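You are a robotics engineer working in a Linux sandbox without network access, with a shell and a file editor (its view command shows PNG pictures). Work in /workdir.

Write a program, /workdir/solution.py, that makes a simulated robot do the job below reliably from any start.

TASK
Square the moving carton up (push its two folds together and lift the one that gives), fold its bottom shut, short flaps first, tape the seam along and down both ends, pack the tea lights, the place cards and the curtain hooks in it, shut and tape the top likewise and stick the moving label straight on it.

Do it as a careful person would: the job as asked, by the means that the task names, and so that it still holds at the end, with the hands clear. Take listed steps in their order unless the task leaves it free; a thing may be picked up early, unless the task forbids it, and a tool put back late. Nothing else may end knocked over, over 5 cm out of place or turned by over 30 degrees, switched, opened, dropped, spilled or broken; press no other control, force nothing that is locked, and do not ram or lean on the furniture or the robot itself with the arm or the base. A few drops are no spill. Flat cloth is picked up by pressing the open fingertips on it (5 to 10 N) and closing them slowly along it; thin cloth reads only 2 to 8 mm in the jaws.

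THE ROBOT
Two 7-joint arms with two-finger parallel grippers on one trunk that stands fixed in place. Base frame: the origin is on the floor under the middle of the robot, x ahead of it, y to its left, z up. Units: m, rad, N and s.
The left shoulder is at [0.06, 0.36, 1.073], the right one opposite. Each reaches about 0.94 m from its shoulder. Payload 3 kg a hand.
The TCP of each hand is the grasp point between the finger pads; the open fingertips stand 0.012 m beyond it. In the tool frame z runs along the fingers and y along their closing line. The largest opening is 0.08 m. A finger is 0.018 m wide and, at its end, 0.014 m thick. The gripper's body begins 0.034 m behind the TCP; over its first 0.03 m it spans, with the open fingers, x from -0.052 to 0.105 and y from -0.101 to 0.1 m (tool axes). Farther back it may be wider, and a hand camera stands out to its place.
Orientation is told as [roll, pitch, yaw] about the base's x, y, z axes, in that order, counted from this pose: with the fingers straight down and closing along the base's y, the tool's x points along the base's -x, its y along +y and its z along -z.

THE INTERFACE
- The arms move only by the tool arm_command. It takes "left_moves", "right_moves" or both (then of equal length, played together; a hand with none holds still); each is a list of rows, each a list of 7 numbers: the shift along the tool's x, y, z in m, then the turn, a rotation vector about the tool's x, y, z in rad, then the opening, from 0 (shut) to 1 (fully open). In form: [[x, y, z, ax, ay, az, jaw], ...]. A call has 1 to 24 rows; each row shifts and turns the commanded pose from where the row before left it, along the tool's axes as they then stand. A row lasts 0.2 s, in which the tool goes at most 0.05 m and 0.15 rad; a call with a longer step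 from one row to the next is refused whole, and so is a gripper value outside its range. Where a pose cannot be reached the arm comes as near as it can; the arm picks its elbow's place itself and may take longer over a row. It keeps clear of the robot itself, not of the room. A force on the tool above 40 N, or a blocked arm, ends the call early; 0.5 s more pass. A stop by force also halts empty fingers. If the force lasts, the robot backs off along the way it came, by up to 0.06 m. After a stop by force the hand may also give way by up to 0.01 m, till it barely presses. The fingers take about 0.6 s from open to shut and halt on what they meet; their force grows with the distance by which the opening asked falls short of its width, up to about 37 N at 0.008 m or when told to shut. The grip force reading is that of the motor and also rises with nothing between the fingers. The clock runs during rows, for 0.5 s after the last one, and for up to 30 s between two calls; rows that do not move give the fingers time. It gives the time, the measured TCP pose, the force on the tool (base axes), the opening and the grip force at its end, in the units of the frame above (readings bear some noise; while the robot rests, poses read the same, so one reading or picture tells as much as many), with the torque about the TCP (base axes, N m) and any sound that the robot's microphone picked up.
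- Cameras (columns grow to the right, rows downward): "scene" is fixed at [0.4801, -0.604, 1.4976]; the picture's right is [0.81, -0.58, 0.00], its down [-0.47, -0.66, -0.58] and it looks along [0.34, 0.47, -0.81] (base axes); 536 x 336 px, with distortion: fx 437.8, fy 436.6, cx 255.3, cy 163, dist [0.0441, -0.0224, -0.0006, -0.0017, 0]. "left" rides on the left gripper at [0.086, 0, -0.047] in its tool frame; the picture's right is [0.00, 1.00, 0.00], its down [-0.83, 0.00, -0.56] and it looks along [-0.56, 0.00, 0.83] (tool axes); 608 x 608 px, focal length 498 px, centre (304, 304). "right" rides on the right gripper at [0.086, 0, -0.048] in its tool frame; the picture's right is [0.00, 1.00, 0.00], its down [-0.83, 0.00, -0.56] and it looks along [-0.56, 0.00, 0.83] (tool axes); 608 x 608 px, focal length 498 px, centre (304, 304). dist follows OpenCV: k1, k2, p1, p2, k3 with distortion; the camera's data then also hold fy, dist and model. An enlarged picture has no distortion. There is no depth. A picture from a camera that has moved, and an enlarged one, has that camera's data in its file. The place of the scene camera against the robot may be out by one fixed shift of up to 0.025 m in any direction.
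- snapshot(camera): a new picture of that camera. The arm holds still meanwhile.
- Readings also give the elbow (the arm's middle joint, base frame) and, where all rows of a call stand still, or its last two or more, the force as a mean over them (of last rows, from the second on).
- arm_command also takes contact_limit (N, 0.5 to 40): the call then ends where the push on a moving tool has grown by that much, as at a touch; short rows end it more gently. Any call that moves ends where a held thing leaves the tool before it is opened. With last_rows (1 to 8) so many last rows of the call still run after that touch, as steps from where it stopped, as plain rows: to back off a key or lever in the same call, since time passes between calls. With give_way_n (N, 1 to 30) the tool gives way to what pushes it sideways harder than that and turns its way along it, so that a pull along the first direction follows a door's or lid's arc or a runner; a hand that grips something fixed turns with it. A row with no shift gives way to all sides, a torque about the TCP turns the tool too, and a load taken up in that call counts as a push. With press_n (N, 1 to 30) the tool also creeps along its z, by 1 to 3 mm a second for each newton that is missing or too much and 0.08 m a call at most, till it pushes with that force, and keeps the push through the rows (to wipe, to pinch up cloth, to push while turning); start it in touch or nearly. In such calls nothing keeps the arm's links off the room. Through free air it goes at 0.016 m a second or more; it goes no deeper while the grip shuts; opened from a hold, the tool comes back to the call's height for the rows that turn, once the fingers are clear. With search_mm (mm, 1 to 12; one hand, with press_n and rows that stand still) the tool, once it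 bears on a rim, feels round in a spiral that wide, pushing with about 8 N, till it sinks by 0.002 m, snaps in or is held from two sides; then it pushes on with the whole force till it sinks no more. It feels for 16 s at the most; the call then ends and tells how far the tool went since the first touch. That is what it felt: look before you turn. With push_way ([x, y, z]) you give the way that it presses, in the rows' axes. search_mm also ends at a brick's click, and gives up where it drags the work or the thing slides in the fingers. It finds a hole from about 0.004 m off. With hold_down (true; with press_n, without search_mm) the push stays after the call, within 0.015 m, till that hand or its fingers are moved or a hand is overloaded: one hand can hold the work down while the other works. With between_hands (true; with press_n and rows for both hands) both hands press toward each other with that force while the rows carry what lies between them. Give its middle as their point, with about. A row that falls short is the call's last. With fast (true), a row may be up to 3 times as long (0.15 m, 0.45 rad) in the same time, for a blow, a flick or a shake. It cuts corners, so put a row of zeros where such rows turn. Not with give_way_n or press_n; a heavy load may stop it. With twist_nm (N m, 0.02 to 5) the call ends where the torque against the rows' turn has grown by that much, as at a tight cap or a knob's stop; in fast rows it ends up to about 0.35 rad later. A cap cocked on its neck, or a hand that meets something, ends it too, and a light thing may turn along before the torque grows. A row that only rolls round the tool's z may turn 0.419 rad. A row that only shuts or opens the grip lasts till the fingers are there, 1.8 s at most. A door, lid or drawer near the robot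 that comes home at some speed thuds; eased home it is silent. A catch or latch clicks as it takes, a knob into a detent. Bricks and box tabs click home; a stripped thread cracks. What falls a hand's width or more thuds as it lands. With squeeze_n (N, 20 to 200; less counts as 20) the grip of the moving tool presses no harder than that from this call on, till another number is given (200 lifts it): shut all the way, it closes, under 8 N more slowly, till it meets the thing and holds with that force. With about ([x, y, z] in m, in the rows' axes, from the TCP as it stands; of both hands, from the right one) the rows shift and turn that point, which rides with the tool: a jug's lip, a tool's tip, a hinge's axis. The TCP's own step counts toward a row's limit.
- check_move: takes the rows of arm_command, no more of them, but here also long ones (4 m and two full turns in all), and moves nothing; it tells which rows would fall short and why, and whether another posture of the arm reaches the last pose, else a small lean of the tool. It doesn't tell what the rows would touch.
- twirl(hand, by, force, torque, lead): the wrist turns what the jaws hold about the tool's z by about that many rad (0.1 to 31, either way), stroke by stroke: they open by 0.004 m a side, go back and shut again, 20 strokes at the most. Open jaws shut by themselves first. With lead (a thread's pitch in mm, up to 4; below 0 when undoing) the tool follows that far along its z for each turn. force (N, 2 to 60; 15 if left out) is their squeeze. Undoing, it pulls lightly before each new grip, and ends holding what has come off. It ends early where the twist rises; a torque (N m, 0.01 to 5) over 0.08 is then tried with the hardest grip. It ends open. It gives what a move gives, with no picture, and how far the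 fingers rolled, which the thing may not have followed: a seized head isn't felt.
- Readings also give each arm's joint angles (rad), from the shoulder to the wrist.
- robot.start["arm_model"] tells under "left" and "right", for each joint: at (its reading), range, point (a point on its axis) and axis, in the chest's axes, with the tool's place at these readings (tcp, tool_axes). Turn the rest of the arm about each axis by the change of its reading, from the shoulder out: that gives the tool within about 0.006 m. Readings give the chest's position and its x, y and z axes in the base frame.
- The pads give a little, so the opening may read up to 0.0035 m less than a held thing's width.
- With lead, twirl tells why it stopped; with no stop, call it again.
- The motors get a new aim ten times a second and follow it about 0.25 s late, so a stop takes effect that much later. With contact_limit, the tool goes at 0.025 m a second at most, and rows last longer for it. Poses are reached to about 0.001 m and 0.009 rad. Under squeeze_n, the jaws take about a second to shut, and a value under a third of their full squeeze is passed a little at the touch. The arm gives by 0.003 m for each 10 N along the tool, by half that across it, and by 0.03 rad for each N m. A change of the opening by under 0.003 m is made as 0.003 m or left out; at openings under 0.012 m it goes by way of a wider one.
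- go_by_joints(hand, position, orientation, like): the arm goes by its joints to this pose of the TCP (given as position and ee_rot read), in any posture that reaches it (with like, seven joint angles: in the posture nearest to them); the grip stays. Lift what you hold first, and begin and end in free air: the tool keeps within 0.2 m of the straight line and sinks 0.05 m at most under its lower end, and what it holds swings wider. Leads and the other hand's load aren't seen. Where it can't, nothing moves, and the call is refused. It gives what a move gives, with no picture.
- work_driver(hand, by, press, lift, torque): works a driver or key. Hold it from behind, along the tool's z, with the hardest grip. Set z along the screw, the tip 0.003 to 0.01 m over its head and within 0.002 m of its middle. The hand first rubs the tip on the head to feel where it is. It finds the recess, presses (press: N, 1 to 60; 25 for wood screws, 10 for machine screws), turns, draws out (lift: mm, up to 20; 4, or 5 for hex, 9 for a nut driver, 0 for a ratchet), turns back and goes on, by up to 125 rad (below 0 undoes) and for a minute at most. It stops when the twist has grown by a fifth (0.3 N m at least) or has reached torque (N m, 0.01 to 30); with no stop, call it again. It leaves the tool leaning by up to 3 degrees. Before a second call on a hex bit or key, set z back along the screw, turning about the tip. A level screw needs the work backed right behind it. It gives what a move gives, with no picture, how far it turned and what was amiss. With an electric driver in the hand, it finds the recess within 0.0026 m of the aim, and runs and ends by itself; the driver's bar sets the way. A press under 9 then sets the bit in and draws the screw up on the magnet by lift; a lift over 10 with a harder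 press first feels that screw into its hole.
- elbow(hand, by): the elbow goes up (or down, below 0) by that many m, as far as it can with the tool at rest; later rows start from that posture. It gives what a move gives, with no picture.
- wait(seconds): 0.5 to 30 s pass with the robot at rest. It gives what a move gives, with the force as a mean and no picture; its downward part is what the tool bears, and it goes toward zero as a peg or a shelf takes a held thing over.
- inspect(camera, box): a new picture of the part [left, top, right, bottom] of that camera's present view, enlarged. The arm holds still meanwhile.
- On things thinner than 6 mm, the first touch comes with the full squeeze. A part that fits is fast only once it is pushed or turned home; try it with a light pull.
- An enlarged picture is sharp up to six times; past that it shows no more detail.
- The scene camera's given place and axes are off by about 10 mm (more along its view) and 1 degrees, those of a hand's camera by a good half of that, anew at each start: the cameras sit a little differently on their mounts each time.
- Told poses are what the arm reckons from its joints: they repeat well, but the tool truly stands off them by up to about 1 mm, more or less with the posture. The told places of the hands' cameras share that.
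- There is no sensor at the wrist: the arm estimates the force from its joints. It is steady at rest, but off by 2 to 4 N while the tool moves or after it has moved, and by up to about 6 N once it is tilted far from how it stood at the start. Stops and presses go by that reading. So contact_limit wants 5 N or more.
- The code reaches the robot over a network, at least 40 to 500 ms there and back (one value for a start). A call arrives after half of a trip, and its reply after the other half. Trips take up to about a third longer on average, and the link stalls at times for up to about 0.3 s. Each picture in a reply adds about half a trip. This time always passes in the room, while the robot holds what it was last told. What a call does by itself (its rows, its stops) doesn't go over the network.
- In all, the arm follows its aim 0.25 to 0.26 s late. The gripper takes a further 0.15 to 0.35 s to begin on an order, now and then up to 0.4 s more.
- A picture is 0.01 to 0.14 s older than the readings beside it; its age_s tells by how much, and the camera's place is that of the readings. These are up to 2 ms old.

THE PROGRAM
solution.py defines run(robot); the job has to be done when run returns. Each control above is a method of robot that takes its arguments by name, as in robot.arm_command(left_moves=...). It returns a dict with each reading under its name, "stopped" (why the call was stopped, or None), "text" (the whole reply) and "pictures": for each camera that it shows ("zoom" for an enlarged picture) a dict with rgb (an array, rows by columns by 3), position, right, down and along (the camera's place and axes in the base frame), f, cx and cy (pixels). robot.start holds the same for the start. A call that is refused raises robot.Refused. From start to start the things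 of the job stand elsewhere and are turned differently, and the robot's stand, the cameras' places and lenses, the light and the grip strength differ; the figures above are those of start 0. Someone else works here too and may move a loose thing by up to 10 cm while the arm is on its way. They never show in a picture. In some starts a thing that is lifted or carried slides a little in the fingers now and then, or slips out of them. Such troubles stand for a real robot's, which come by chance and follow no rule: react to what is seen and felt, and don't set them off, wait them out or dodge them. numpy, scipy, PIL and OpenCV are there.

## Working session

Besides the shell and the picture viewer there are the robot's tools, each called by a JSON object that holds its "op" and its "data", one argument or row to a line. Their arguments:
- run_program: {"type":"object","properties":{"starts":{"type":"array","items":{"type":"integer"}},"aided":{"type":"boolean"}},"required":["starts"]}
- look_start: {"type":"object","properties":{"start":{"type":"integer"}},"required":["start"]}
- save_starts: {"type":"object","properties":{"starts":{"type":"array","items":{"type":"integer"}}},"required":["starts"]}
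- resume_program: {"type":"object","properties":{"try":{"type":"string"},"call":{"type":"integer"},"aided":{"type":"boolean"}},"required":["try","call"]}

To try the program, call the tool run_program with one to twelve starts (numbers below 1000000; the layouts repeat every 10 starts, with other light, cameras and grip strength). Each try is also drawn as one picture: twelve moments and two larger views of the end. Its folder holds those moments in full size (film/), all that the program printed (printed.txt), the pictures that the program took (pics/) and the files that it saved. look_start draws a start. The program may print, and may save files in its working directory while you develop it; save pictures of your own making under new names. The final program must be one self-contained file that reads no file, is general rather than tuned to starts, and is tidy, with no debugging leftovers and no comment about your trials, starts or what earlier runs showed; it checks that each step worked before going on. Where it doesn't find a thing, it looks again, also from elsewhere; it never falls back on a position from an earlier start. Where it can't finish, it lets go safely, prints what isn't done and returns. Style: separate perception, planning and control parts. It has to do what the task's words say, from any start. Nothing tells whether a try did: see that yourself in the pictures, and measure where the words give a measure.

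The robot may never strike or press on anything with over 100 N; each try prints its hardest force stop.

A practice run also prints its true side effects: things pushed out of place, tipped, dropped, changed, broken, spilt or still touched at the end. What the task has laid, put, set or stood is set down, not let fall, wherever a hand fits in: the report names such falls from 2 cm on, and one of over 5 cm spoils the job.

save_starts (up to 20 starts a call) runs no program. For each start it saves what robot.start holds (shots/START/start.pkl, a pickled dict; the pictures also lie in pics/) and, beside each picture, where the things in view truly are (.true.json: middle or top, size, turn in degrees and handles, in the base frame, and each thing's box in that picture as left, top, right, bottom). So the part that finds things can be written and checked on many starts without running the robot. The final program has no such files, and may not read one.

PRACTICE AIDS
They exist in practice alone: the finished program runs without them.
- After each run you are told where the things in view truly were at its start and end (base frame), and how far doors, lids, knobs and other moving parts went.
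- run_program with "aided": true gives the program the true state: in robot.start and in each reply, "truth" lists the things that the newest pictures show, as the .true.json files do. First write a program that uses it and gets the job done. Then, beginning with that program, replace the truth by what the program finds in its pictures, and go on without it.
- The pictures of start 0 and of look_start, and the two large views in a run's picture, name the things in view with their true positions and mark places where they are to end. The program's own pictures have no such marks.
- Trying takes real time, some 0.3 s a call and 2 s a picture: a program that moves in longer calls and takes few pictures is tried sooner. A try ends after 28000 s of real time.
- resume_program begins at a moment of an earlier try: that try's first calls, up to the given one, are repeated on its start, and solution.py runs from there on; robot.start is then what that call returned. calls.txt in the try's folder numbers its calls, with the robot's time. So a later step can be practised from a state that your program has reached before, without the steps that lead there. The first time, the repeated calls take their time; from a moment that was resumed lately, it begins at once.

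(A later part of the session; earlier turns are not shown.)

```bash
cd /workdir; cat dev/src/2_planning.py
```

```text
# ---------------------------------------------------------------------------
# Planning
# ---------------------------------------------------------------------------

GUN_GRIP = shift(-0.039, -0.190) @ rx(12) @ pointing(-Z, -Y)
TABLE_BOX = box_from(np.eye(4), (0, 2), (-1, 1), (0, TABLE))


def down(camera_side):
    """The tool with its fingertips at the origin, pointing down."""
    return pointing(-Z, camera_side) @ shift(z=-TIP)


def fingertips(face, x, y, height, lean=0.0, camera_side=Y):
    """The fingertips at a point over a face, the wrist leaning toward the face's +y."""
    return face @ shift(x, y, height) @ rx(-lean) @ down(camera_side)


def raised(pose, height):
    return shift(z=height) @ pose


def viewpoint(target, azimuth, pitch, distance):
    """The tool pose from which the hand's camera looks at a target."""
    camera = frame(target) @ rz(azimuth) @ ry(pitch) @ shift(-distance) @ ry(90) @ rz(90)
    return camera @ inv(CAMERA)


def reach_margin(hand, pose):
    """By how much the arm could stretch further at a pose."""
    wrist = apply(pose, (0, 0, -0.21)) - SHOULDER[hand]
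    along = wrist @ pose[:3, 2]
    return 0.719 - np.hypot(along, norm(wrist - along * pose[:3, 2]) - 0.088)


def vantage(hand, target, pitch=50, distance=0.5):
    """A viewpoint on the hand's own side, drawn back as far as the arm needs."""
    poses = [viewpoint(target, -55 * SIDE[hand], pitch, distance + extra) for extra in span(0, 0.2, 0.02)]
    return max(poses, key=lambda pose: min(reach_margin(hand, pose), 0.04))


def wrist_angle(hand, pose):
    """About where the last joint stands for a hand that points down."""
    back = SHOULDER[hand] - place(pose)
    return (heading(pose) - np.degrees(np.arctan2(back[1], back[0])) + 225) % 360 - 225


def wrist_can_turn(hand, pose):
    return -195 < wrist_angle(hand, pose) < 108


def turning_way(hand, start, goal):
    """Waypoints for a hand that points down, turning the way that its last joint allows."""
    turn = wrap(heading(goal) - heading(start))
    turn += 360 * round((wrist_angle(hand, goal) - wrist_angle(hand, start) - turn) / 360)
    unturned = goal.copy()
    unturned[:3, :3] = rz(-turn)[:3, :3] @ goal[:3, :3]
    way = [between(start, unturned, share) for share in (1 / 3, 2 / 3)]
    return [frame(place(pose), rz(turn * share)[:3, :3] @ pose[:3, :3]) for pose, share in zip(way, (1 / 3, 2 / 3))] + [goal]


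def skin(boxes, step=0.012):
    """Points on the surfaces of boxes."""
    points = []
    for box in boxes:
        half = np.array(box.size) / 2
        grid = np.stack(np.meshgrid(*(span(-h, h, step) for h in half)), axis=-1).reshape(-1, 3)
        points.append(apply(box.pose, grid[(np.abs(grid) > half - 1e-6).any(axis=1)]))
    return np.vstack(points)


def clearance(points, obstacles):
    middle = points.mean(axis=0)
    radius = norm(points - middle, axis=1).max()
    near = [box for box in obstacles if box.distance(middle) < radius + 0.05]
    return min([0.05] + [box.distance(points).min() for box in near])


def best_of(candidates, cost, margins):
    """The candidate whose cost plus shortfall of margins is least; margins come cheapest first."""
    best, least = None, np.inf
    for candidate in sorted(candidates, key=cost):
        total = cost(candidate)
        if total >= least:
            break
        for margin in margins(candidate):
            total += 1000 * min(margin, 0) ** 2 - min(margin, 0)
            if total >= least:
                break
        else:
            best, least = candidate, total
    return best


HAND = skin(hand_boxes(np.eye(4), 0.048))
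SHEET = skin([box_from(np.eye(4), (-STANDING, STANDING), (-FLAT_WIDTH / 2, FLAT_WIDTH / 2), (0.004, 0.004))])
FOOTPRINT = skin([box_from(np.eye(4), (-0.185, 0.185), (-0.085, 0.085), (0.004, 0.004)),
                  box_from(np.eye(4), (-0.15, 0.15), (-0.14, 0.14), (0.004, 0.004))], 0.02)


# -- squaring up

SQUEEZED, PINCHED, FIRM, RELEASED = 0.358, 0.347, 0.009, 0.273
OVERFOLD, ROLLING_HEIGHT = 135, 0.245

# Arguments of rocking_grip: the folds are pushed well past square, since the carton springs back.
OPENING_STATIONS = ((45, 0, 9, 15, 0.012), (50, 0.5, 15, 25, 0.01), (55, 1, 28, 35, 0.009),
                    (66, 1, 40, 45, 0.008, -0.008), (85, 1, 50, 50, 0.003, -0.02), (95, 1, 60, 60, 0.002, -0.02),
                    (105, 1, 88, 88, 0.002, -0.02, 0.004), (105, 1, 88, 88, 0.002, -0.02, 0.009),
                    (120, 1, 88, 88, 0.002, -0.02, 0.009), (OVERFOLD, 1, 88, 88, 0, -0.02, 0.009),
                    (OVERFOLD, 1, 88, 88, FIRM, -0.02, 0.009))


def fold_grip(middle, length, rise, left_lean, right_lean, roll=0.0):
    """Both hands, each with an edge of its fingertips on one of the carton's two folds."""
    half = np.array([0, cos(rise), -sin(rise)]) * length / 2
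    return {'left': middle @ ry(roll) @ frame(half) @ rx(-left_lean) @ down(Y) @ shift(FINGER),
            'right': middle @ frame(-half) @ ry(0.69 * roll) @ rx(right_lean) @ down(Y) @ shift(-FINGER)}


def flat_grip(flat, width, lift=0.0, height=0.0):
    """The hands at the folds of the flat carton, the right one lifted."""
    left, right = 0.0036 + height, 0.0078 + height + lift
    rise = np.degrees(np.arctan2(right - left, width))
    return fold_grip(flat @ shift(z=(left + right) / 2), np.hypot(width, right - left), rise, 9, 12)


def diagonal(corner):
    """The distance between the two folds at this angle between the walls."""
    return np.hypot(LENGTH + WIDTH * cos(corner), WIDTH * sin(corner))


def rocking_grip(flat, corner, share, left_lean, right_lean, squeeze, aside=0.0, height=0.0):
    """The hands at the folds of the opening carton, which rocks over its lowest corner.

    The share tells how far the line between the folds has come level.
    """
    foot = np.array([0, PINCHED / 2 - LENGTH + aside, 0.0036 + 0.002 * share + height])
    tilt = share * np.degrees(np.arcsin(WIDTH * sin(corner) / diagonal(corner)))
    left = foot + LENGTH * np.array([0, cos(tilt), sin(tilt)])
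    right = foot + WIDTH * np.array([0, -cos(corner - tilt), sin(corner - tilt)])
    rise = np.degrees(np.arcsin((right[2] - left[2]) / diagonal(corner)))
    return fold_grip(flat @ frame((left + right) / 2), diagonal(corner) - squeeze, rise, left_lean, right_lean)


def level_grip(spot, height, length, roll=90):
    """Both hands level at the folds; at a roll of 90 degrees the carton stands on its flaps."""
    return fold_grip(spot @ shift(z=height), length, 0, 88, 88, roll)


def flat_margins(flat, scene):
    """How well the hands can open the flat carton where it lies, the gun being out of the way."""
    obstacles = scene.obstacles(without='gun')
    grips = [flat_grip(flat, width) for width in (FLAT_WIDTH + 0.011, PINCHED)]
    inside = flat[0, 3] - scene.table_edge
    yield min(inside - 0.035, 0.15 * (inside - 0.06))
    yield from (reach_margin(side, grips[1][side]) - 0.018 for side in HANDS)
    yield reach_margin('right', rocking_grip(flat, *OPENING_STATIONS[6])['right']) - 0.012
    yield clearance(apply(flat, SHEET), obstacles) - 0.012
    yield from (clearance(apply(grip[side], HAND), obstacles) - 0.016 for grip in grips for side in HANDS)


def plan_flat_place(flat, scene):
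    """Where near its present place the flat carton can be opened; it turns only as it travels."""
    def moved(change):
        return shift(*change[:2]) @ flat @ rz(change[2])

    changes = [change for change in itertools.product(span(-0.18, 0.06, 0.01), span(-0.1, 0.14, 0.01), span(-25, 25, 5))
               if 0.003 * abs(change[2]) <= np.hypot(*change[:2])]
    return moved(best_of(changes, lambda change: 0.03 * np.hypot(*change[:2]) + 2e-4 * abs(change[2]),
                         lambda change: flat_margins(moved(change), scene)))


def plan_standing_spot(work, scene):
    """Where the carton is set down with both hands level at its folds."""
    obstacles = scene.obstacles(without='gun')

    def spot(change):
        return shift(*change[:2]) @ frame(place(work)) @ rz(change[2])

    def margins(change):
        grips = [level_grip(spot(change), STANDING, length) for length in (diagonal(OVERFOLD), RELEASED + 0.01)]
        yield spot(change)[0, 3] - scene.table_edge - 0.07
        yield from (reach_margin(side, grip[side]) - 0.015 for side in HANDS for grip in grips)
        yield clearance(apply(spot(change), FOOTPRINT), obstacles) - 0.015
        yield from (clearance(apply(grip[side], HAND), obstacles) - 0.025 for side in HANDS for grip in grips)

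    changes = itertools.product(span(-0.04, 0.04, 0.02), span(-0.16, 0.1, 0.01), span(-10, 20, 5))
    return spot(best_of(changes, lambda c: 0.02 * np.hypot(*c[:2]) + 1e-4 * abs(c[2]), margins))


def plan_gun_place(scene, flats, spot, work):
    """Where the gun leaves room for the carton and for the right hand beside it."""
    grips = [flat_grip(flats[-1], FLAT_WIDTH + 0.02), level_grip(spot, STANDING, RELEASED + 0.01),
             *(wall_grip(work, roll, 0, 0.03, True) for roll in (90, 135, 180))]
    points = np.vstack([apply(spot, FOOTPRINT), *(apply(flat, SHEET) for flat in flats),
                        *(apply(grip['right'], HAND) for grip in grips)])

    def margins(change):
        gun = shift(*change) @ scene.gun
        yield apply(gun, (*ROLL_CENTRE, 0))[0] - scene.table_edge - 0.12
        yield from (reach_margin('right', raised(gun @ GUN_GRIP, height)) - 0.025 for height in (0, 0.2))
        yield clearance(points, gun_boxes(gun)) - 0.018

    changes = itertools.product(span(-0.06, 0, 0.02), span(-0.18, 0, 0.01))
    return shift(*best_of(changes, lambda change: 0.02 * np.hypot(*change), margins)) @ scene.gun


# -- flaps

def crease_path(carton, flap):
    """Shut fingertips that ride on a short flap's free edge and fold it in; they also pin the carton."""
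    hinge = carton.wall(flap)[0] @ shift(z=SHORT_HINGE)
    axes = frame(axes=carton.pose[:3, :3]) @ rx(25) @ down(Y)

    def at(angle, radius=FLAP - 0.0045):
        return frame(apply(hinge, (0, radius * sin(angle), radius * cos(angle) + 0.004 * sin(angle) + 0.004))) @ axes

    arc = [at(angle) for angle in span(carton.upper[flap], 100, 5)]
    above = raised(arc[0], carton.face[2, 3] + 0.15 - arc[0][2, 3])
    return [above, raised(arc[0], 0.012)], arc


def short_flap_hold(face, height=-0.001):
    """The open right hand on the free edges of both short flaps."""
    return fingertips(face, 0, -0.004, height, -27)


def long_flap_push(face, hand, angle):
    """A nearly level hand on the outside of the long flap on its side."""
    radius = np.interp(angle, (0, 45, 60, 75), (0.074, 0.055, 0.052, 0.048))
    across = WIDTH / 2 + 0.001 - radius * sin(angle) + 0.002 * cos(angle)
    height = 0.002 + radius * cos(angle) + 0.010 * sin(angle)
    return fingertips(face, 0, SIDE[hand] * across, height, SIDE[hand] * np.interp(angle, (60, 88), (80, 70)))


def long_flap_press(face, angle, off=0.0):
    """The left hand's fingertips flat on the outside of the left long flap."""
    lean = max(90 - angle, 15)
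    off += PLY / 2 + FINGER * sin(lean + angle - 90)
    return fingertips(face, -0.045, WIDTH / 2 - 0.062 * sin(angle) + off * cos(angle),
                      LONG_HINGE - FACE + 0.062 * cos(angle) + off * sin(angle), lean)


def beside_long_flap(face, hand):
    """The way of a hand from above to the outside of its long flap."""
    upright = long_flap_push(face, hand, 0)
    return [shift(0, SIDE[hand] * 0.05, 0.12) @ upright, shift(y=SIDE[hand] * 0.05) @ upright]


def long_flap_hold(face, angle, extra=0.0):
    """The left hand and its jaw across the seam at the near end, a finger on each long flap."""
    pose = face @ shift(-0.075, 0, 0.008 + 0.067 * cos(angle) + extra) @ ry(-25) @ down(-X)
    return pose, min(1.0, (WIDTH + 0.002 - 0.134 * sin(angle)) / OPENING)


def side_hold(face, height):
    """The left hand on the left long flap, beside the path of the tape gun."""
    return fingertips(face, -0.02, 0.06, height + 0.003, 20)


def splay_grip(face, across, height):
    return {hand: fingertips(face, -0.015, SIDE[hand] * across, height, SIDE[hand] * 20, SIDE[hand] * Y)
            for hand in HANDS}


# -- taping

def gun_at(face, x, height, slant):
    """The gun over the seam, its roller at (x, height), the handle slanting up toward the robot."""
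    return face @ shift(x, 0, height) @ ry(slant) @ frame(axes=np.column_stack([-Z, X, -Y]))


END = (LENGTH + PLY) / 2 + ROLLER_RADIUS
TOP = CLOSED - FACE + ROLLER_RADIUS
LEG = -0.043
UPRIGHT, LOW = 87.5, 25.5

# Stations of the roller (x, height, slant). They lie inside the carton by what the arm and the
# grip give, which is more across the handle than along it.
TAPE_START = END - 0.012, LEG, UPRIGHT
TAPE_OVER_FAR_END = (END - 0.012, TOP - 0.013, UPRIGHT), (END - 0.019, TOP - 0.005, UPRIGHT), (0.045, TOP - 0.005, UPRIGHT)
TAPE_ALONG = (0.02, TOP - 0.006, 80), (-0.02, TOP - 0.008, 60), (-0.07, TOP - 0.011, 35), (-0.105, TOP - 0.010, LOW)
TAPE_DOWN_NEAR_END = (-END, TOP - 0.009, LOW), (-END, -0.008, LOW), (0.008 - END, -0.014, LOW), (0.008 - END, LEG, LOW)
TAPE_PARTING = (-END - 0.01, LEG, 35), (-END - 0.025, LEG + 0.01, 40), (-END - 0.025, 0.08, 40)


# -- turning over

def rolled(ground, roll, clear=0.0):
    """The carton rolled away from the robot over a place; at roll 0 its open flaps are down."""
    height = (LENGTH + PLY) / 2 * sin(roll) + max(STANDING * cos(roll), -CLOSED * cos(roll))
    return ground @ shift(z=height + clear) @ ry(roll)


def wall_grip(ground, roll, clear, gap, second=False):
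    """Both hands level against the long walls, for the first or the second quarter turn."""
    spot = apply(rolled(ground, roll, clear), (-0.05, 0, -0.036 if second else 0.022))
    spin = roll - (180 if second else 45)
    lean = 13 * cos(spin)
    across = (WIDTH + PLY) / 2 + gap + FINGER * abs(sin(lean))
    return {hand: frame(spot, ground[:3, :3]) @ ry(spin) @ shift(y=side * across) @ rx(side * lean)
            @ pointing(-side * Y, Z) @ shift(z=-TIP) for hand, side in SIDE.items()}


# -- packing and labelling

PACK_LEAN, PACK_DEPTH = 15, 0.014


def in_carton(face, x, height, tilt=0.0, y=0.0):
    """The right hand inside the carton, the fingertips this far over its floor."""
    return face @ shift(x, y, height - FACE - SHORT_HINGE + PLY / 2) @ ry(tilt) @ rx(PACK_LEAN) @ down(Y)


def stow_path(carton, name, under):
    """The way of a held pack into the carton: the tea lights to the near end, the others onto the middle."""
    rest = PACK_SIZES[name][2] - PACK_DEPTH
    if name == 'tea lights':
        stations = [(0, 0.093, 0), (-0.02, 0.063, 15), (-0.045, 0.048, 32), (-0.047, rest + 0.008, 32)]
    else:
        stations = [(0.002, 0.1, 0), (0.002, under + rest, 0)]
    hand, walls = skin(hand_boxes(np.eye(4), 0.06)), carton.boxes()[:8]
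    y = max(span(-0.02, 0.01, 0.002),
            key=lambda y: min(0.008, clearance(apply(in_carton(carton.face, *stations[-1], y), hand), walls[2:4] + walls[6:]))
            - 0.01 * abs(y))
    return [in_carton(carton.face, *station, y) for station in [(0, 0.22, 0), *stations]]


def pack_grasp(pack, turn, lean, tilt=0.0, offset=0.0):
    """A grasp across a pack's width, the wrist leaning away from the camera."""
    top = pack.pose @ rz(turn) @ shift(offset, 0, pack.size[2] / 2 - PACK_DEPTH)
    return top @ rx(tilt) @ ry(-lean) @ down(X)


def plan_grasp(hand, pack, obstacles, leans, tilts=(0,)):
    """The plainest grasp of a pack that the arm reaches and that touches nothing else, or None."""
    points = skin(hand_boxes(np.eye(4), pack.size[1] + 0.02))

    def margins(choice):
        pose = pack_grasp(pack, *choice)
        yield 0 if wrist_can_turn(hand, pose) else -1
        yield min(reach_margin(hand, pose), reach_margin(hand, raised(pose, 0.18))) - 0.015
        for height in span(0, 0.12, 0.03):
            yield clearance(apply(raised(pose, height), points), obstacles + [TABLE_BOX]) - 0.008

    def cost(choice):
        turn, lean, tilt, offset = choice
        return 1e-6 * abs(wrap(heading(pack.pose) + turn - 90)) + 2e-5 * abs(lean) + 1e-4 * abs(tilt) + 0.03 * abs(offset)

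    choices = itertools.product((0, 180), leans, tilts, (0, -0.012, 0.012))
    choice = best_of(choices, cost, margins)
    return pack_grasp(pack, *choice) if min(margins(choice)) > -0.005 else None


def plan_relay(hand, pack, grasp, board, obstacles):
    """A free place on the board where a pack can be put so that the right hand gets at it."""
    held = inv(pack.pose) @ grasp
    points = skin(hand_boxes(np.eye(4), pack.size[1] + 0.02))

    def placed(spot):
        pose = board.pose @ shift(spot[0], spot[1], (BOARD_SIZE[2] + pack.size[2]) / 2) @ rz(spot[2])
        return Box(pose, pack.size)

    def margins(spot):
        box = placed(spot)
        grasps = (hand, box.pose @ held), ('right', pack_grasp(box, 0 if spot[2] > 0 else 180, PACK_LEAN))
        yield from (0 if wrist_can_turn(*grasp) else -1 for grasp in grasps)
        yield from (reach_margin(side, raised(pose, height)) - 0.022 for side, pose in grasps for height in (0, 0.18))
        yield clearance(skin([box]), obstacles) - 0.015
        for (_, pose), height in itertools.product(grasps, span(0, 0.12, 0.04)):
            yield clearance(apply(raised(pose, height), points), obstacles) - 0.014

    spots = itertools.product(span(-0.145, -0.025, 0.01), span(-0.095, 0.045, 0.01), (90, -90, 60, -120))
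    return placed(best_of(spots, lambda spot: 0.005 * (spot[0] + spot[1] + 1) + 2e-4 * (abs(spot[2]) != 90), margins))


def label_grip(surface, x, height, lean=40):
    """The left hand at the near end of a label, one finger over it and one under it."""
    return surface @ shift(x, 0, height) @ ry(-lean) @ down(Y)


def label_dab(surface, x, height):
    """The right hand's fingertips across a label."""
    return surface @ shift(x, 0, height + 0.003) @ rz(15) @ ry(17) @ down(X)


def plan_work_place(scene):
    """The place on the table where both arms can do every step on the carton."""
    obstacles, hand = scene.obstacles(without='gun'), skin(hand_boxes(np.eye(4), 0.04))
    body = skin([box_from(np.eye(4), (-0.13, 0.13), (-0.085, 0.085), (0.0, 0.05))], 0.02)
    bottom, top = (shift(z=height + FACE) for height in (STANDING, CLOSED))
    grips = [wall_grip(np.eye(4), roll, 0, 0.012, second) for roll, second in
             ((0, False), (90, False), (90, True), (135, True), (180, True))]
    poses = {'left': [long_flap_hold(top, 90)[0], side_hold(top, 0), long_flap_press(top, 90), splay_grip(top, 0.055, 0.06)['left'],
                      label_grip(top @ shift(y=0.04), 0.006, 0.09), *(grip['left'] for grip in grips)],
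             'right': [gun_at(top, END + 0.012, LEG, UPRIGHT) @ GUN_GRIP, in_carton(top, -0.047, 0.037, 32),
                       gun_at(bottom, END + 0.012, 0.04, UPRIGHT) @ GUN_GRIP]}

    def ground(spot):
        return shift(*spot[:2], TABLE) @ rz(spot[2])

    def margins(spot):
        yield spot[0] - 0.085 - scene.table_edge
        reaches = [reach_margin(side, ground(spot) @ pose) for side in HANDS for pose in poses[side]]
        yield from (min(reach - 0.018, 0.25 * (reach - 0.045)) for reach in reaches)
        yield 2 * (clearance(apply(ground(spot), body), obstacles) - 0.045)
        for grip in grips[2:]:
            yield from (2 * (clearance(apply(ground(spot) @ grip[side], hand), obstacles) - 0.01) for side in HANDS)

    spots = itertools.product(span(0.62, 0.74, 0.01), span(-0.4, -0.1, 0.01), span(-15, 10, 2.5))
    return ground(best_of(spots, lambda spot: 0.01 * np.hypot(spot[0] - 0.67, spot[1] + 0.22) + 2e-5 * abs(spot[2]),
                          margins))
```

```bash
cd /workdir; cat dev/src/3_control.py dev/src/4_job.py
```

```text
# ---------------------------------------------------------------------------
# Control
# ---------------------------------------------------------------------------

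class Trouble(Exception):
    """A step did not go as planned."""


class Arms:
    """Moves the hands along waypoints and tells when they do not get there."""

    ZERO_AXES = np.diag([-1.0, 1.0, -1.0])
    ROWS_PER_CALL = 24

    def __init__(self, robot):
        self.robot = robot
        self.reply = robot.start
        self.posture = {hand: list(robot.start[hand + '_joint angles']) for hand in HANDS}
        self.aim = {hand: self.pose(hand) for hand in HANDS}
        self.jaw = {hand: min(1.0, self.gap(hand) / OPENING) for hand in HANDS}
        self.adrift = set()
        self.heard = ''

    def pose(self, hand):
        turn = Rotation.from_euler('xyz', self.reply[hand + '_ee_rot']).as_matrix()
        return frame(self.reply[hand + '_position'], turn @ self.ZERO_AXES)

    def gap(self, hand):
        return self.reply[hand + '_finger_gap']

    def force(self, hand):
        return np.array(self.reply[hand + '_force'], float)

    def take(self, reply):
        self.reply = reply
        self.heard += ' '.join(line for line in reply['text'].splitlines() if 'heard' in line)
        return reply

    def listen(self):
        """The sounds since the last call of this method."""
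        heard, self.heard = self.heard, ''
        return heard

    def _rows(self, paths, speed, turn_speed):
        """Rows that lead each hand through its waypoints, the hands keeping in step."""
        rows = {hand: [] for hand in paths}
        for index in range(max(map(len, paths.values()))):
            legs = {}
            for hand, path in paths.items():
                goal = path[min(index, len(path) - 1)]
                goal, jaw = goal if isinstance(goal, tuple) else (goal, self.jaw[hand])
                legs[hand] = self.aim[hand], goal, self.jaw[hand], jaw
                self.aim[hand], self.jaw[hand] = goal, jaw
            count = max(1, *(int(np.ceil(max(np.divide(apart(*leg[:2]), (speed, turn_speed)))))
                             for leg in legs.values()))
            for hand, (start, goal, first_jaw, jaw) in legs.items():
                step = (place(goal) - place(start)) / count
                turn = turn_between(start, goal) / count
                for row in range(count):
                    axes = between(start, goal, row / count)[:3, :3]
                    opening = first_jaw + (jaw - first_jaw) * (row + 1) / count
                    rows[hand].append([*(step @ axes), *turn, np.clip(opening, 0, 1)])
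        return rows

    def move(self, left=None, right=None, speed=0.045, turn_speed=8.0, hold=0, jaws=None, slack=0.005, **options):
        """Follow waypoints, each a pose or (pose, jaw); the speeds are per row.

        With a contact_limit it returns whether a touch ended the move. Any other
        stop, and a hand that falls short, raise Trouble.
        """
        paths = {hand: path if isinstance(path, list) else [path]
                 for hand, path in zip(HANDS, (left, right)) if path is not None}
        for hand, jaw in (jaws or {}).items():
            self.jaw[hand] = jaw
            paths.setdefault(hand, [self.aim[hand]])
        rows = self._rows(paths, speed, turn_speed)
        for hand in rows:
            rows[hand] = np.array(rows[hand] + [[0] * 6 + [self.jaw[hand]]] * hold, float)
        count = len(next(iter(rows.values())))
        for part in np.array_split(np.arange(count), -(-count // self.ROWS_PER_CALL)):
            moves = {hand + '_moves': rows[hand][part].tolist() for hand in rows}
            stopped = self.take(self.robot.arm_command(**moves, **options))['stopped']
            if stopped:
                self._settle(rows)
                if 'contact_limit' in options and 'contact' in stopped:
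                    return True
                raise Trouble(f'the arm stopped: {stopped}')
        for hand in self.adrift & set(rows):
            self.aim[hand] = self.pose(hand)
            self.adrift.remove(hand)
        if 'press_n' in options:
            self._settle(rows)
        for hand in rows:
            distance, angle = apart(self.pose(hand), self.aim[hand])
            load = norm(self.force(hand))
            if distance > slack + 0.0008 * load or angle > 600 * slack + 0.4 * load:
                self._settle([hand])
                raise Trouble(f'the {hand} hand fell short by {distance:.3f} m and {angle:.0f} degrees')
        return False

    def together(self, grips, **options):
        """Move both hands through waypoints that give a pose for each."""
        self.move(*([grip[hand] for grip in grips] for hand in HANDS), **options)

    def _settle(self, hands):
        """Go on from where the hands stand; since a load shifts them, do so once more after the next move."""
        for hand in hands:
            self.aim[hand] = self.pose(hand)
            self.adrift.add(hand)

    def trim(self):
        """With both hands at rest in free air, take up what they stand off their aims."""
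        self.aim = {hand: self.pose(hand) for hand in HANDS}

    def grip(self, hand, jaw):
        """Open or shut the fingers and tell the gap that they come to."""
        self.move(jaws={hand: jaw}, hold=3)
        return self.gap(hand)

    def swing(self, hand, pose):
        """Go to a pose in free air by the joints, in the arm's usual posture."""
        angles = Rotation.from_matrix(pose[:3, :3] @ self.ZERO_AXES).as_euler('xyz')
        try:
            self.take(self.robot.go_by_joints(hand=hand, position=place(pose).tolist(),
                                              orientation=angles.tolist(), like=self.posture[hand]))
        except self.robot.Refused as refusal:
            raise Trouble(f'the {hand} arm cannot get there: {refusal}') from refusal
        if self.reply['stopped']:
            self._settle([hand])
            raise Trouble(f'the arm stopped: {self.reply["stopped"]}')
        self.aim[hand] = pose
        self.adrift.discard(hand)

    def wait(self, seconds):
        self.take(self.robot.wait(seconds=seconds))

    def picture(self, hand):
        return self.robot.snapshot(camera=hand)['pictures'][hand]


# ---------------------------------------------------------------------------
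# The job
# ---------------------------------------------------------------------------

SURVEY = [{'left': ((0.76, 0.10, 0.76), 0, 58, 0.52), 'right': ((0.76, -0.42, 0.76), -35, 55, 0.48)},
          {'left': ((0.76, 0.12, 0.76), 40, 55, 0.45), 'right': ((0.78, -0.34, 0.76), 0, 56, 0.55)},
          {'left': ((0.74, 0.02, 0.76), -50, 70, 0.46), 'right': ((0.74, -0.25, 0.76), 50, 70, 0.48)},
          {'left': ((0.86, -0.05, 0.80), -20, 45, 0.52), 'right': ((0.86, -0.28, 0.80), 20, 45, 0.52)},
          {'left': ((0.78, -0.05, 0.76), -55, 44, 0.55), 'right': ((0.78, -0.25, 0.76), 55, 44, 0.55)}]
ASIDE = shift(0.45, 0.5, 1.15) @ down(-X)
SPLAYED = {LEFT: -28, RIGHT: -28}
SETTING_TIME = 20  # s: a fold that is held springs back less


class Job:
    def __init__(self, robot):
        self.arms = Arms(robot)
        self.mount = {hand: np.eye(4) for hand in HANDS}
        self.scene = self.flat = self.carton = self.work = self.gun_home = None
        self.packed = []

    def steps(self):
        return [('look round', self.survey),
                ('square the carton up', self.square_up),
                ('turn the carton to the working place', self.turn_to_work),
                ('fold the bottom shut', self.fold_flaps),
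                ('tape the bottom', self.tape),
                ('turn the carton over', self.turn_over),
                ('spread the long flaps', self.splay),
                ('pack the three packs', self.pack),
                ('fold the top shut', self.fold_flaps),
                ('tape the top', self.tape),
                ('stick the label on', self.label)]

    # -- looking

    def look(self, *hands):
        state = {hand: (self.arms.pose(hand), self.arms.gap(hand)) for hand in HANDS}
        return [View(self.arms.picture(hand), hand, state, self.mount[hand]) for hand in hands or HANDS]

    def lookout(self, hand, height=0.14):
        """Where a hand waits, with the working place in view."""
        return vantage(hand, place(self.work) + height * Z, 47)

    def park(self, *hands):
        for hand in hands or HANDS[::-1]:
            self.arms.swing(hand, self.lookout(hand))

    def see_carton(self, *hands, guess=None):
        self.carton = find_carton(self.look(*hands), guess or self.carton)
        return self.carton

    def survey(self):
        views = []
        for spots in SURVEY:
            self.arms.together([{hand: viewpoint(*spots[hand]) for hand in HANDS}], hold=1)
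            views += self.look()
        self.mount, _ = calibrate(views)
        for view in views:
            view.remount(self.mount[view.hand])
        self.scene, self.flat = find_scene(views), find_flat(views, None)
        self.work = plan_work_place(self.scene)

    # -- squaring up

    def see_flat(self):
        self.arms.together([{hand: vantage(hand, place(self.flat), 52, 0.52) for hand in HANDS}],
                           jaws=dict.fromkeys(HANDS, 1.0), hold=1)
        self.flat = find_flat(self.look(), self.flat)

    def drag_flat(self, goal):
        press = shift(z=0.014) @ down(-X)
        self.arms.move(right=[raised(self.flat @ press, 0.15), raised(self.flat @ press, 0.02)])
        self.arms.move(right=self.flat @ press, speed=0.005, hold=6, press_n=8)
        held = inv(self.flat) @ self.arms.aim['right']
        self.arms.move(right=goal @ held, speed=0.008, turn_speed=2.5, press_n=8)
        self.arms.move(right=raised(self.arms.aim['right'], 0.15))
        self.flat = goal

    def square_up(self):
        arms = self.arms
        self.see_flat()
        goal, spot = plan_flat_place(self.flat, self.scene), plan_standing_spot(self.work, self.scene)
        aside = plan_gun_place(self.scene, [self.flat, goal], spot, self.work)
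        if apart(aside, self.scene.gun)[0] > 0.005:
            self.slide_gun(aside)
            self.see_flat()
        for _ in range(3):
            if min(flat_margins(self.flat, self.scene)) > -0.007:
                break
            self.drag_flat(goal)
            self.see_flat()
        flat, wide = self.flat, FLAT_WIDTH + 0.011
        arms.together([flat_grip(flat, wide + 0.01, height=0.14), flat_grip(flat, wide, height=0.016)],
                      jaws={'left': 0.6, 'right': 0.0}, hold=3)
        arms.trim()
        arms.together([flat_grip(flat, wide)], speed=0.008)
        arms.together([flat_grip(flat, SQUEEZED)], speed=0.003)
        arms.together([flat_grip(flat, PINCHED, lift=0.03), flat_grip(flat, PINCHED, lift=0.085)], speed=0.003)
        path = [rocking_grip(flat, *station) for station in OPENING_STATIONS]
        for part in (path[:5], path[5:8], path[8:]):
            arms.together(part, speed=0.008, turn_speed=3, hold=1)
        firm = diagonal(OVERFOLD) - FIRM
        middle = flat @ shift(y=np.mean([apply(inv(flat), place(pose))[1] for pose in path[-1].values()]))
        arms.together([level_grip(middle, 0.2, firm, 0)], speed=0.008, turn_speed=3)
        arms.together([level_grip(spot, ROLLING_HEIGHT, firm, 0)], speed=0.015, turn_speed=4)
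        arms.together([level_grip(spot, ROLLING_HEIGHT, firm, roll) for roll in span(10, 90, 10)], turn_speed=5)
        arms.together([level_grip(spot, STANDING + 0.003, firm)], speed=0.012, hold=2)
        arms.together([level_grip(spot, STANDING + 0.001, RELEASED)], speed=0.008, hold=2)
        arms.together([level_grip(spot, STANDING + 0.06, RELEASED + 0.01), level_grip(spot, STANDING + 0.2, RELEASED + 0.03, 60)],
                      slack=0.05)
        self.park()
        self.see_carton(guess=Carton(spot @ shift(z=STANDING) @ rz(54)))

    def turn_to_work(self, slack=0.012):
        arms = self.arms
        for _ in range(3):
            carton, goal = self.carton, self.work @ shift(z=STANDING)
            distance, angle = apart(carton.pose, goal)
            if distance < slack and angle < 300 * slack:
                return
            grip = carton.flap_box(RIGHT).pose @ shift(z=0.015) @ down(-X)
            arms.move(right=[raised(grip, 0.09), grip], jaws={'right': 0.5})
            arms.grip('right', 0.0)
            held = inv(carton.pose) @ grip
            arms.move(right=[between(carton.pose, goal, share) @ held for share in span(0, 1, 0.15)],
                      speed=0.015, turn_speed=4.5, hold=2)
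            arms.grip('right', 0.5)
            arms.move(right=raised(arms.aim['right'], 0.1))
            self.park('right')
            self.see_carton(guess=replace(carton, pose=goal))
        raise Trouble('the carton does not stay at the working place')

    # -- flaps

    def crease(self, flap):
        approach, arc = crease_path(self.carton, flap)
        self.arms.move(right=approach, jaws={'right': 0.0})
        self.arms.move(right=arc, speed=0.008)
        self.arms.wait(SETTING_TIME)
        self.arms.move(right=raised(arc[-1], 0.15), speed=0.025)
        self.park('right')
        self.see_carton(guess=self.carton.folded({flap: 59}))

    def tuck_short_flaps(self):
        """Hold the short flaps down and catch them under the left long flap."""
        arms, face = self.arms, self.carton.face
        arms.move(right=[short_flap_hold(face, 0.15), short_flap_hold(face, 0.06)], jaws={'right': 1.0})
        arms.move(right=short_flap_hold(face), speed=0.008, hold=2)
        face = self.see_carton('left', guess=self.carton.folded({NEAR: 90, FAR: 90})).face
        approach = beside_long_flap(face, 'left')
        arms.move(left=approach, jaws={'left': 0.0})
        arms.move(left=[long_flap_push(face, 'left', angle) for angle in span(self.carton.upper[LEFT] - 10, 75, 5)], speed=0.008)
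        arms.wait(SETTING_TIME)
        arms.move(left=[long_flap_push(face, 'left', 45), long_flap_push(face, 'left', 20), *approach[::-1]], speed=0.02)
        arms.move(right=[fingertips(face, 0, -0.015, 0.03, -27), fingertips(face, 0, -0.025, 0.15, -27)], speed=0.02)
        self.park()
        self.see_carton(guess=self.carton.folded({NEAR: 86, FAR: 86, LEFT: 38}))

    def fold_long_flaps(self):
        """Press the left long flap flat, which holds the carton, and push the right one over."""
        arms, face = self.arms, self.carton.face
        press = [long_flap_press(face, angle) for angle in span(self.carton.upper[LEFT], 90, 5)]
        above = [raised(long_flap_press(face, self.carton.upper[LEFT], 0.03), 0.08),
                 long_flap_press(face, self.carton.upper[LEFT], 0.015)]
        arms.move(left=above, jaws={'left': 0.6})
        arms.move(left=press + [long_flap_press(face, 90, -0.0025)], speed=0.006, hold=2)
        face = face @ shift(-0.02)
        approach = beside_long_flap(face, 'right')
        arms.move(right=approach, jaws={'right': 0.0})
        arms.move(right=[long_flap_push(face, 'right', angle) for angle in span(self.carton.upper[RIGHT] - 10, 88, 5)], speed=0.008)
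        arms.wait(SETTING_TIME)
        arms.move(right=[long_flap_push(face, 'right', angle) for angle in (60, 45, 25)] + approach[::-1], speed=0.02)
        arms.move(left=press[::-2] + above[::-1], speed=0.015)
        self.park()
        self.see_carton(guess=self.carton.folded({LEFT: 50, RIGHT: 50}))

    def fold_flaps(self):
        for flap in (FAR, NEAR):
            self.crease(flap)
        if not self.packed:
            self.turn_to_work(0.025)
        self.tuck_short_flaps()
        if not self.packed:
            self.turn_to_work(0.02)
        self.fold_long_flaps()

    # -- taping

    def grasp_gun(self):
        arms = self.arms
        arms.move(right=viewpoint(apply(self.scene.gun, (-0.05, -0.13, 0)), heading(self.scene.gun) + 90, 58, 0.36),
                  jaws={'right': 0.8}, hold=1)
        self.scene.gun = find_gun(self.look('right'), self.scene.gun)
        if self.gun_home is None:
            self.gun_home = self.scene.gun
        grip = self.scene.gun @ GUN_GRIP
        arms.move(right=[raised(grip, 0.15), raised(grip, 0.05)])
        arms.move(right=grip, speed=0.02)
        arms.grip('right', 0.0)
        return grip

    def slide_gun(self, goal):
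        arms = self.arms
        grip, there = self.grasp_gun(), goal @ GUN_GRIP
        arms.move(right=[raised(grip, 0.004), raised(there, 0.004), there], speed=0.012, hold=1)
        arms.grip('right', 0.7)
        arms.move(right=raised(there, 0.22))
        self.scene.gun = goal

    def take_gun(self):
        grip = self.grasp_gun()
        self.arms.move(right=raised(grip, 0.02), speed=0.005)
        self.arms.move(right=raised(grip, 0.2), speed=0.025)

    def put_gun_back(self, held):
        arms = self.arms
        if self.packed:
            self.scene.gun = self.gun_home
        home = self.scene.gun @ held
        arms.move(right=[raised(home, 0.26), raised(home, 0.025)], speed=0.03, turn_speed=6)
        arms.move(right=raised(home, -0.002), speed=0.005, hold=2)
        arms.grip('right', 0.7)
        arms.move(right=raised(home, 0.22))

    def tape(self):
        arms = self.arms
        self.take_gun()
        held, face = GUN_GRIP, self.carton.face

        def gun(x, height, slant):
            return gun_at(face, x, height, slant) @ held

        arms.move(right=[shift(y=-0.15) @ gun(0.08, 0.12, 40), gun(END + 0.012, 0.08, 75),
                         gun(END + 0.012, 0.04, UPRIGHT)], speed=0.03, turn_speed=6, hold=1)
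        views = self.look('left')
        held = inv(find_gun(views, arms.pose('right') @ inv(held), carried=True)) @ arms.pose('right')
        self.carton = find_carton(views, self.carton)
        face = self.carton.face
        first = min(self.carton.upper[LEFT], self.carton.upper[RIGHT], 42)
        arms.move(left=[shift(y=0.08) @ long_flap_hold(face, first, 0.07)[0], long_flap_hold(face, first, 0.05),
                        long_flap_hold(face, first, 0.012)])
        arms.move(left=[long_flap_hold(face, angle) for angle in span(first, 90, 8)] + [long_flap_hold(face, 90, -0.008)],
                  speed=0.005, hold=2)
        arms.move(right=[gun(END + 0.012, 0.04, UPRIGHT), gun(END + 0.01, LEG, UPRIGHT)], speed=0.02)
        arms.move(right=gun(*TAPE_START), speed=0.003, hold=3)
        arms.move(right=[gun(*station) for station in TAPE_OVER_FAR_END], speed=0.004, hold=2)
        arms.move(left=[long_flap_hold(face, 90, 0.05), shift(y=0.1) @ long_flap_hold(face, 90, 0.12)[0]], speed=0.03)
        self.park('left')
        face = self.see_carton('left', guess=self.carton.folded(dict.fromkeys(FLAPS, 90))).face
        arms.move(left=[shift(y=0.08) @ side_hold(face, 0.1), side_hold(face, 0.02)], jaws={'left': 1.0})
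        arms.move(left=side_hold(face, -0.004), speed=0.005, hold=2)
        for station in TAPE_ALONG + TAPE_DOWN_NEAR_END:
            arms.move(right=gun(*station), speed=0.005, hold=2)
        arms.move(right=[gun(*station) for station in TAPE_PARTING], speed=0.012, hold=2)
        arms.move(left=[side_hold(face, 0.03), shift(y=0.08) @ side_hold(face, 0.1)])
        self.park('left')
        arms.move(right=shift(y=-0.2) @ gun(0.0, 0.06, 40), speed=0.03)
        self.put_gun_back(held)
        self.park('right')
        self.see_carton()

    # -- turning over

    def turn_over(self):
        arms, work = self.arms, self.work
        ground = self.carton.pose @ shift(z=-STANDING)
        arms.together([wall_grip(ground, 0, 0.1, 0.04), wall_grip(ground, 0, 0, 0.03), wall_grip(ground, 0, 0, 0.008)],
                      jaws=dict.fromkeys(HANDS, 0.5))
        arms.together([wall_grip(ground, 0, 0, -0.006)], speed=0.005, hold=2)
        arms.together([wall_grip(ground, 0, 0.012, -0.006), wall_grip(work, 0, 0.012, -0.006)], speed=0.01)
        arms.together([wall_grip(work, roll, 0.012, -0.006) for roll in span(10, 90, 10)] + [wall_grip(work, 90, 0, -0.006)],
                      speed=0.01, turn_speed=6, hold=2)
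        arms.together([wall_grip(work, 90, 0, 0.012)], speed=0.01)
        arms.together([wall_grip(work, 90, 0, 0.012, True)])
        arms.together([wall_grip(work, 90, 0, -0.006, True)], speed=0.005, hold=2)
        arms.together([wall_grip(work, roll, 0.012, -0.006, True) for roll in span(90, 180, 10)], speed=0.01, turn_speed=6)
        arms.together([wall_grip(work, 180, 0, -0.006, True)], speed=0.005, hold=2)
        arms.together([wall_grip(work, 180, 0, 0.02, True)], speed=0.01)
        arms.together([wall_grip(work, 180, 0.18, 0.04, True)])
        self.park()
        self.see_carton(guess=Carton(work @ shift(z=CLOSED), self.carton.corner, lower=(90,) * 4))

    # -- packing

    def splay(self):
        self.bring_near('tea lights')
        arms, face = self.arms, self.carton.face
        arms.together([splay_grip(face, 0.1, 0.16), splay_grip(face, 0.055, 0.11), splay_grip(face, 0.055, 0.06)],
                      jaws=dict.fromkeys(HANDS, 0.0))
        arms.together([splay_grip(face, *spot) for spot in ((0.08, 0.06), (0.10, 0.056), (0.115, 0.048), (0.128, 0.036))],
                      speed=0.01, hold=2)
        arms.together([splay_grip(face, 0.10, 0.06), splay_grip(face, 0.10, 0.16)], speed=0.02)
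        self.park()
        self.see_carton(guess=self.carton.folded(SPLAYED))

    def grasp_for(self, hand, name, carton=None):
        obstacles = self.scene.obstacles(without=name) + (carton or self.carton).boxes()
        if hand == 'right':
            return plan_grasp(hand, self.scene.packs[name], obstacles, (PACK_LEAN,))
        return plan_grasp(hand, self.scene.packs[name], obstacles, (0, 15, -15, 25, -25), (0, 8, -8))

    def pick(self, hand, name):
        arms = self.arms
        grasp = self.grasp_for(hand, name)
        jaw = (PACK_SIZES[name][1] + 0.02) / OPENING
        if hand == 'right':
            arms.swing('left', ASIDE)
        arms.swing(hand, raised(grasp, 0.22))
        arms.move(**{hand: raised(grasp, 0.085)}, jaws={hand: 1.0}, hold=1)
        self.scene.packs[name] = find_pack(self.look(hand), name, self.scene.packs[name])
        grasp = self.grasp_for(hand, name)
        arms.move(**{hand: [(raised(grasp, 0.04), jaw), grasp]}, speed=0.015)
        print('gap', name, arms.grip(hand, 0.0))
        self.look(hand)
        return grasp

    def bring_near(self, name):
        """If the right hand cannot take a pack from beside the spread flaps, put it where it can."""
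        arms, splayed = self.arms, self.carton.folded(SPLAYED)
        if self.grasp_for('right', name, splayed) is not None:
            return
        hand = 'left' if self.grasp_for('left', name) is not None else 'right'
        grasp = self.pick(hand, name)
        pack = self.scene.packs[name]
        obstacles = self.scene.obstacles(without=name)[1:] + splayed.boxes()
        goal = plan_relay(hand, pack, grasp, self.scene.board, obstacles)
        there = goal.pose @ inv(pack.pose) @ grasp
        above = raised(grasp, 0.11)
        arms.move(**{hand: [above, *turning_way(hand, above, raised(there, 0.11)), raised(there, 0.015)]},
                  speed=0.025, turn_speed=7)
        arms.move(**{hand: there}, speed=0.005, hold=1)
        arms.grip(hand, (pack.size[1] + 0.02) / OPENING)
        arms.move(**{hand: raised(there, 0.2)})
        self.scene.packs[name] = goal
        self.park()

    def pack(self):
        arms = self.arms
        for name in PACK_SIZES:
            self.bring_near(name)
            grasp = self.pick('right', name)
            under = PACK_SIZES['place cards'][2] - 0.002 if 'place cards' in self.packed else 0
            path = stow_path(self.carton, name, under)
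            above = grasp.copy()
            above[2, 3] = path[0][2, 3]
            arms.move(right=[above, *turning_way('right', above, path[0])], speed=0.03, turn_speed=6)
            arms.move(right=path[1:], speed=0.01, turn_speed=4.5, hold=1)
            arms.grip('right', (PACK_SIZES[name][1] + 0.009) / OPENING)
            arms.move(right=[path[-1] @ shift(z=-0.018), *path[-3::-1]], speed=0.015, turn_speed=6)
            del self.scene.packs[name]
            self.packed.append(name)
            self.park()
            self.see_carton()

    # -- labelling

    def label(self):
        arms = self.arms
        arms.move(left=viewpoint(place(self.scene.label), -20, 46, 0.3), jaws={'left': 1.0}, hold=1)
        self.scene.label = find_label(self.look('left'), self.scene.label)
        end = self.scene.label @ shift(-LABEL_SIZE[0] / 2)
        arms.move(left=[label_grip(end, -0.025, 0.1), label_grip(end, -0.025, 0)], jaws={'left': 0.35})
        arms.move(left=label_grip(end, 0.011, 0), speed=0.01)
        arms.move(left=(label_grip(end, 0.011, 0.006), 0.0), speed=0.002, hold=3)
        arms.move(left=label_grip(end, 0.068, 0.115, 48), speed=0.005)
        surface = self.carton.face @ shift(0, 0.04, CLOSED - FACE)
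        arms.move(left=[label_grip(end, 0.0, 0.2), label_grip(surface, 0.006, 0.14), label_grip(surface, 0.006, 0.095)],
                  speed=0.025, hold=2)
        self.look('right')
        arms.swing('right', label_dab(surface @ shift(y=-0.2), 0.05, 0.1))
        arms.move(left=[label_grip(surface, *spot) for spot in ((0.006, 0.085), (-0.02, 0.064), (-0.033, 0.032), (-0.038, 0.02))],
                  speed=0.005, hold=2)
        arms.move(right=[label_dab(surface, 0.05, 0.05), label_dab(surface, 0.03, 0.01)], jaws={'right': 0.4}, speed=0.03)
        arms.move(right=label_dab(surface, 0.03, -0.004), speed=0.004, hold=2)
        arms.move(left=[(label_grip(surface, -0.037, 0.026), 0.1), (label_grip(surface, -0.036, 0.03), 0.2)], speed=0.005, hold=3)
        arms.move(left=label_grip(surface, -0.065, 0.03), speed=0.003)
        arms.move(left=[shift(y=0.15) @ label_grip(surface, -0.065, 0.04), shift(y=0.22) @ label_grip(surface, -0.065, 0.14)], speed=0.03)
        self.park('left')
        for x in (0.045, 0.015, -0.015, -0.045):
            arms.move(right=[raised(arms.aim['right'], 0.012), label_dab(surface, x, 0.008)], speed=0.015)
            arms.move(right=label_dab(surface, x, -0.004), speed=0.004, hold=1)
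        arms.move(right=raised(arms.aim['right'], 0.15))
        self.park('right')
        self.look()
```

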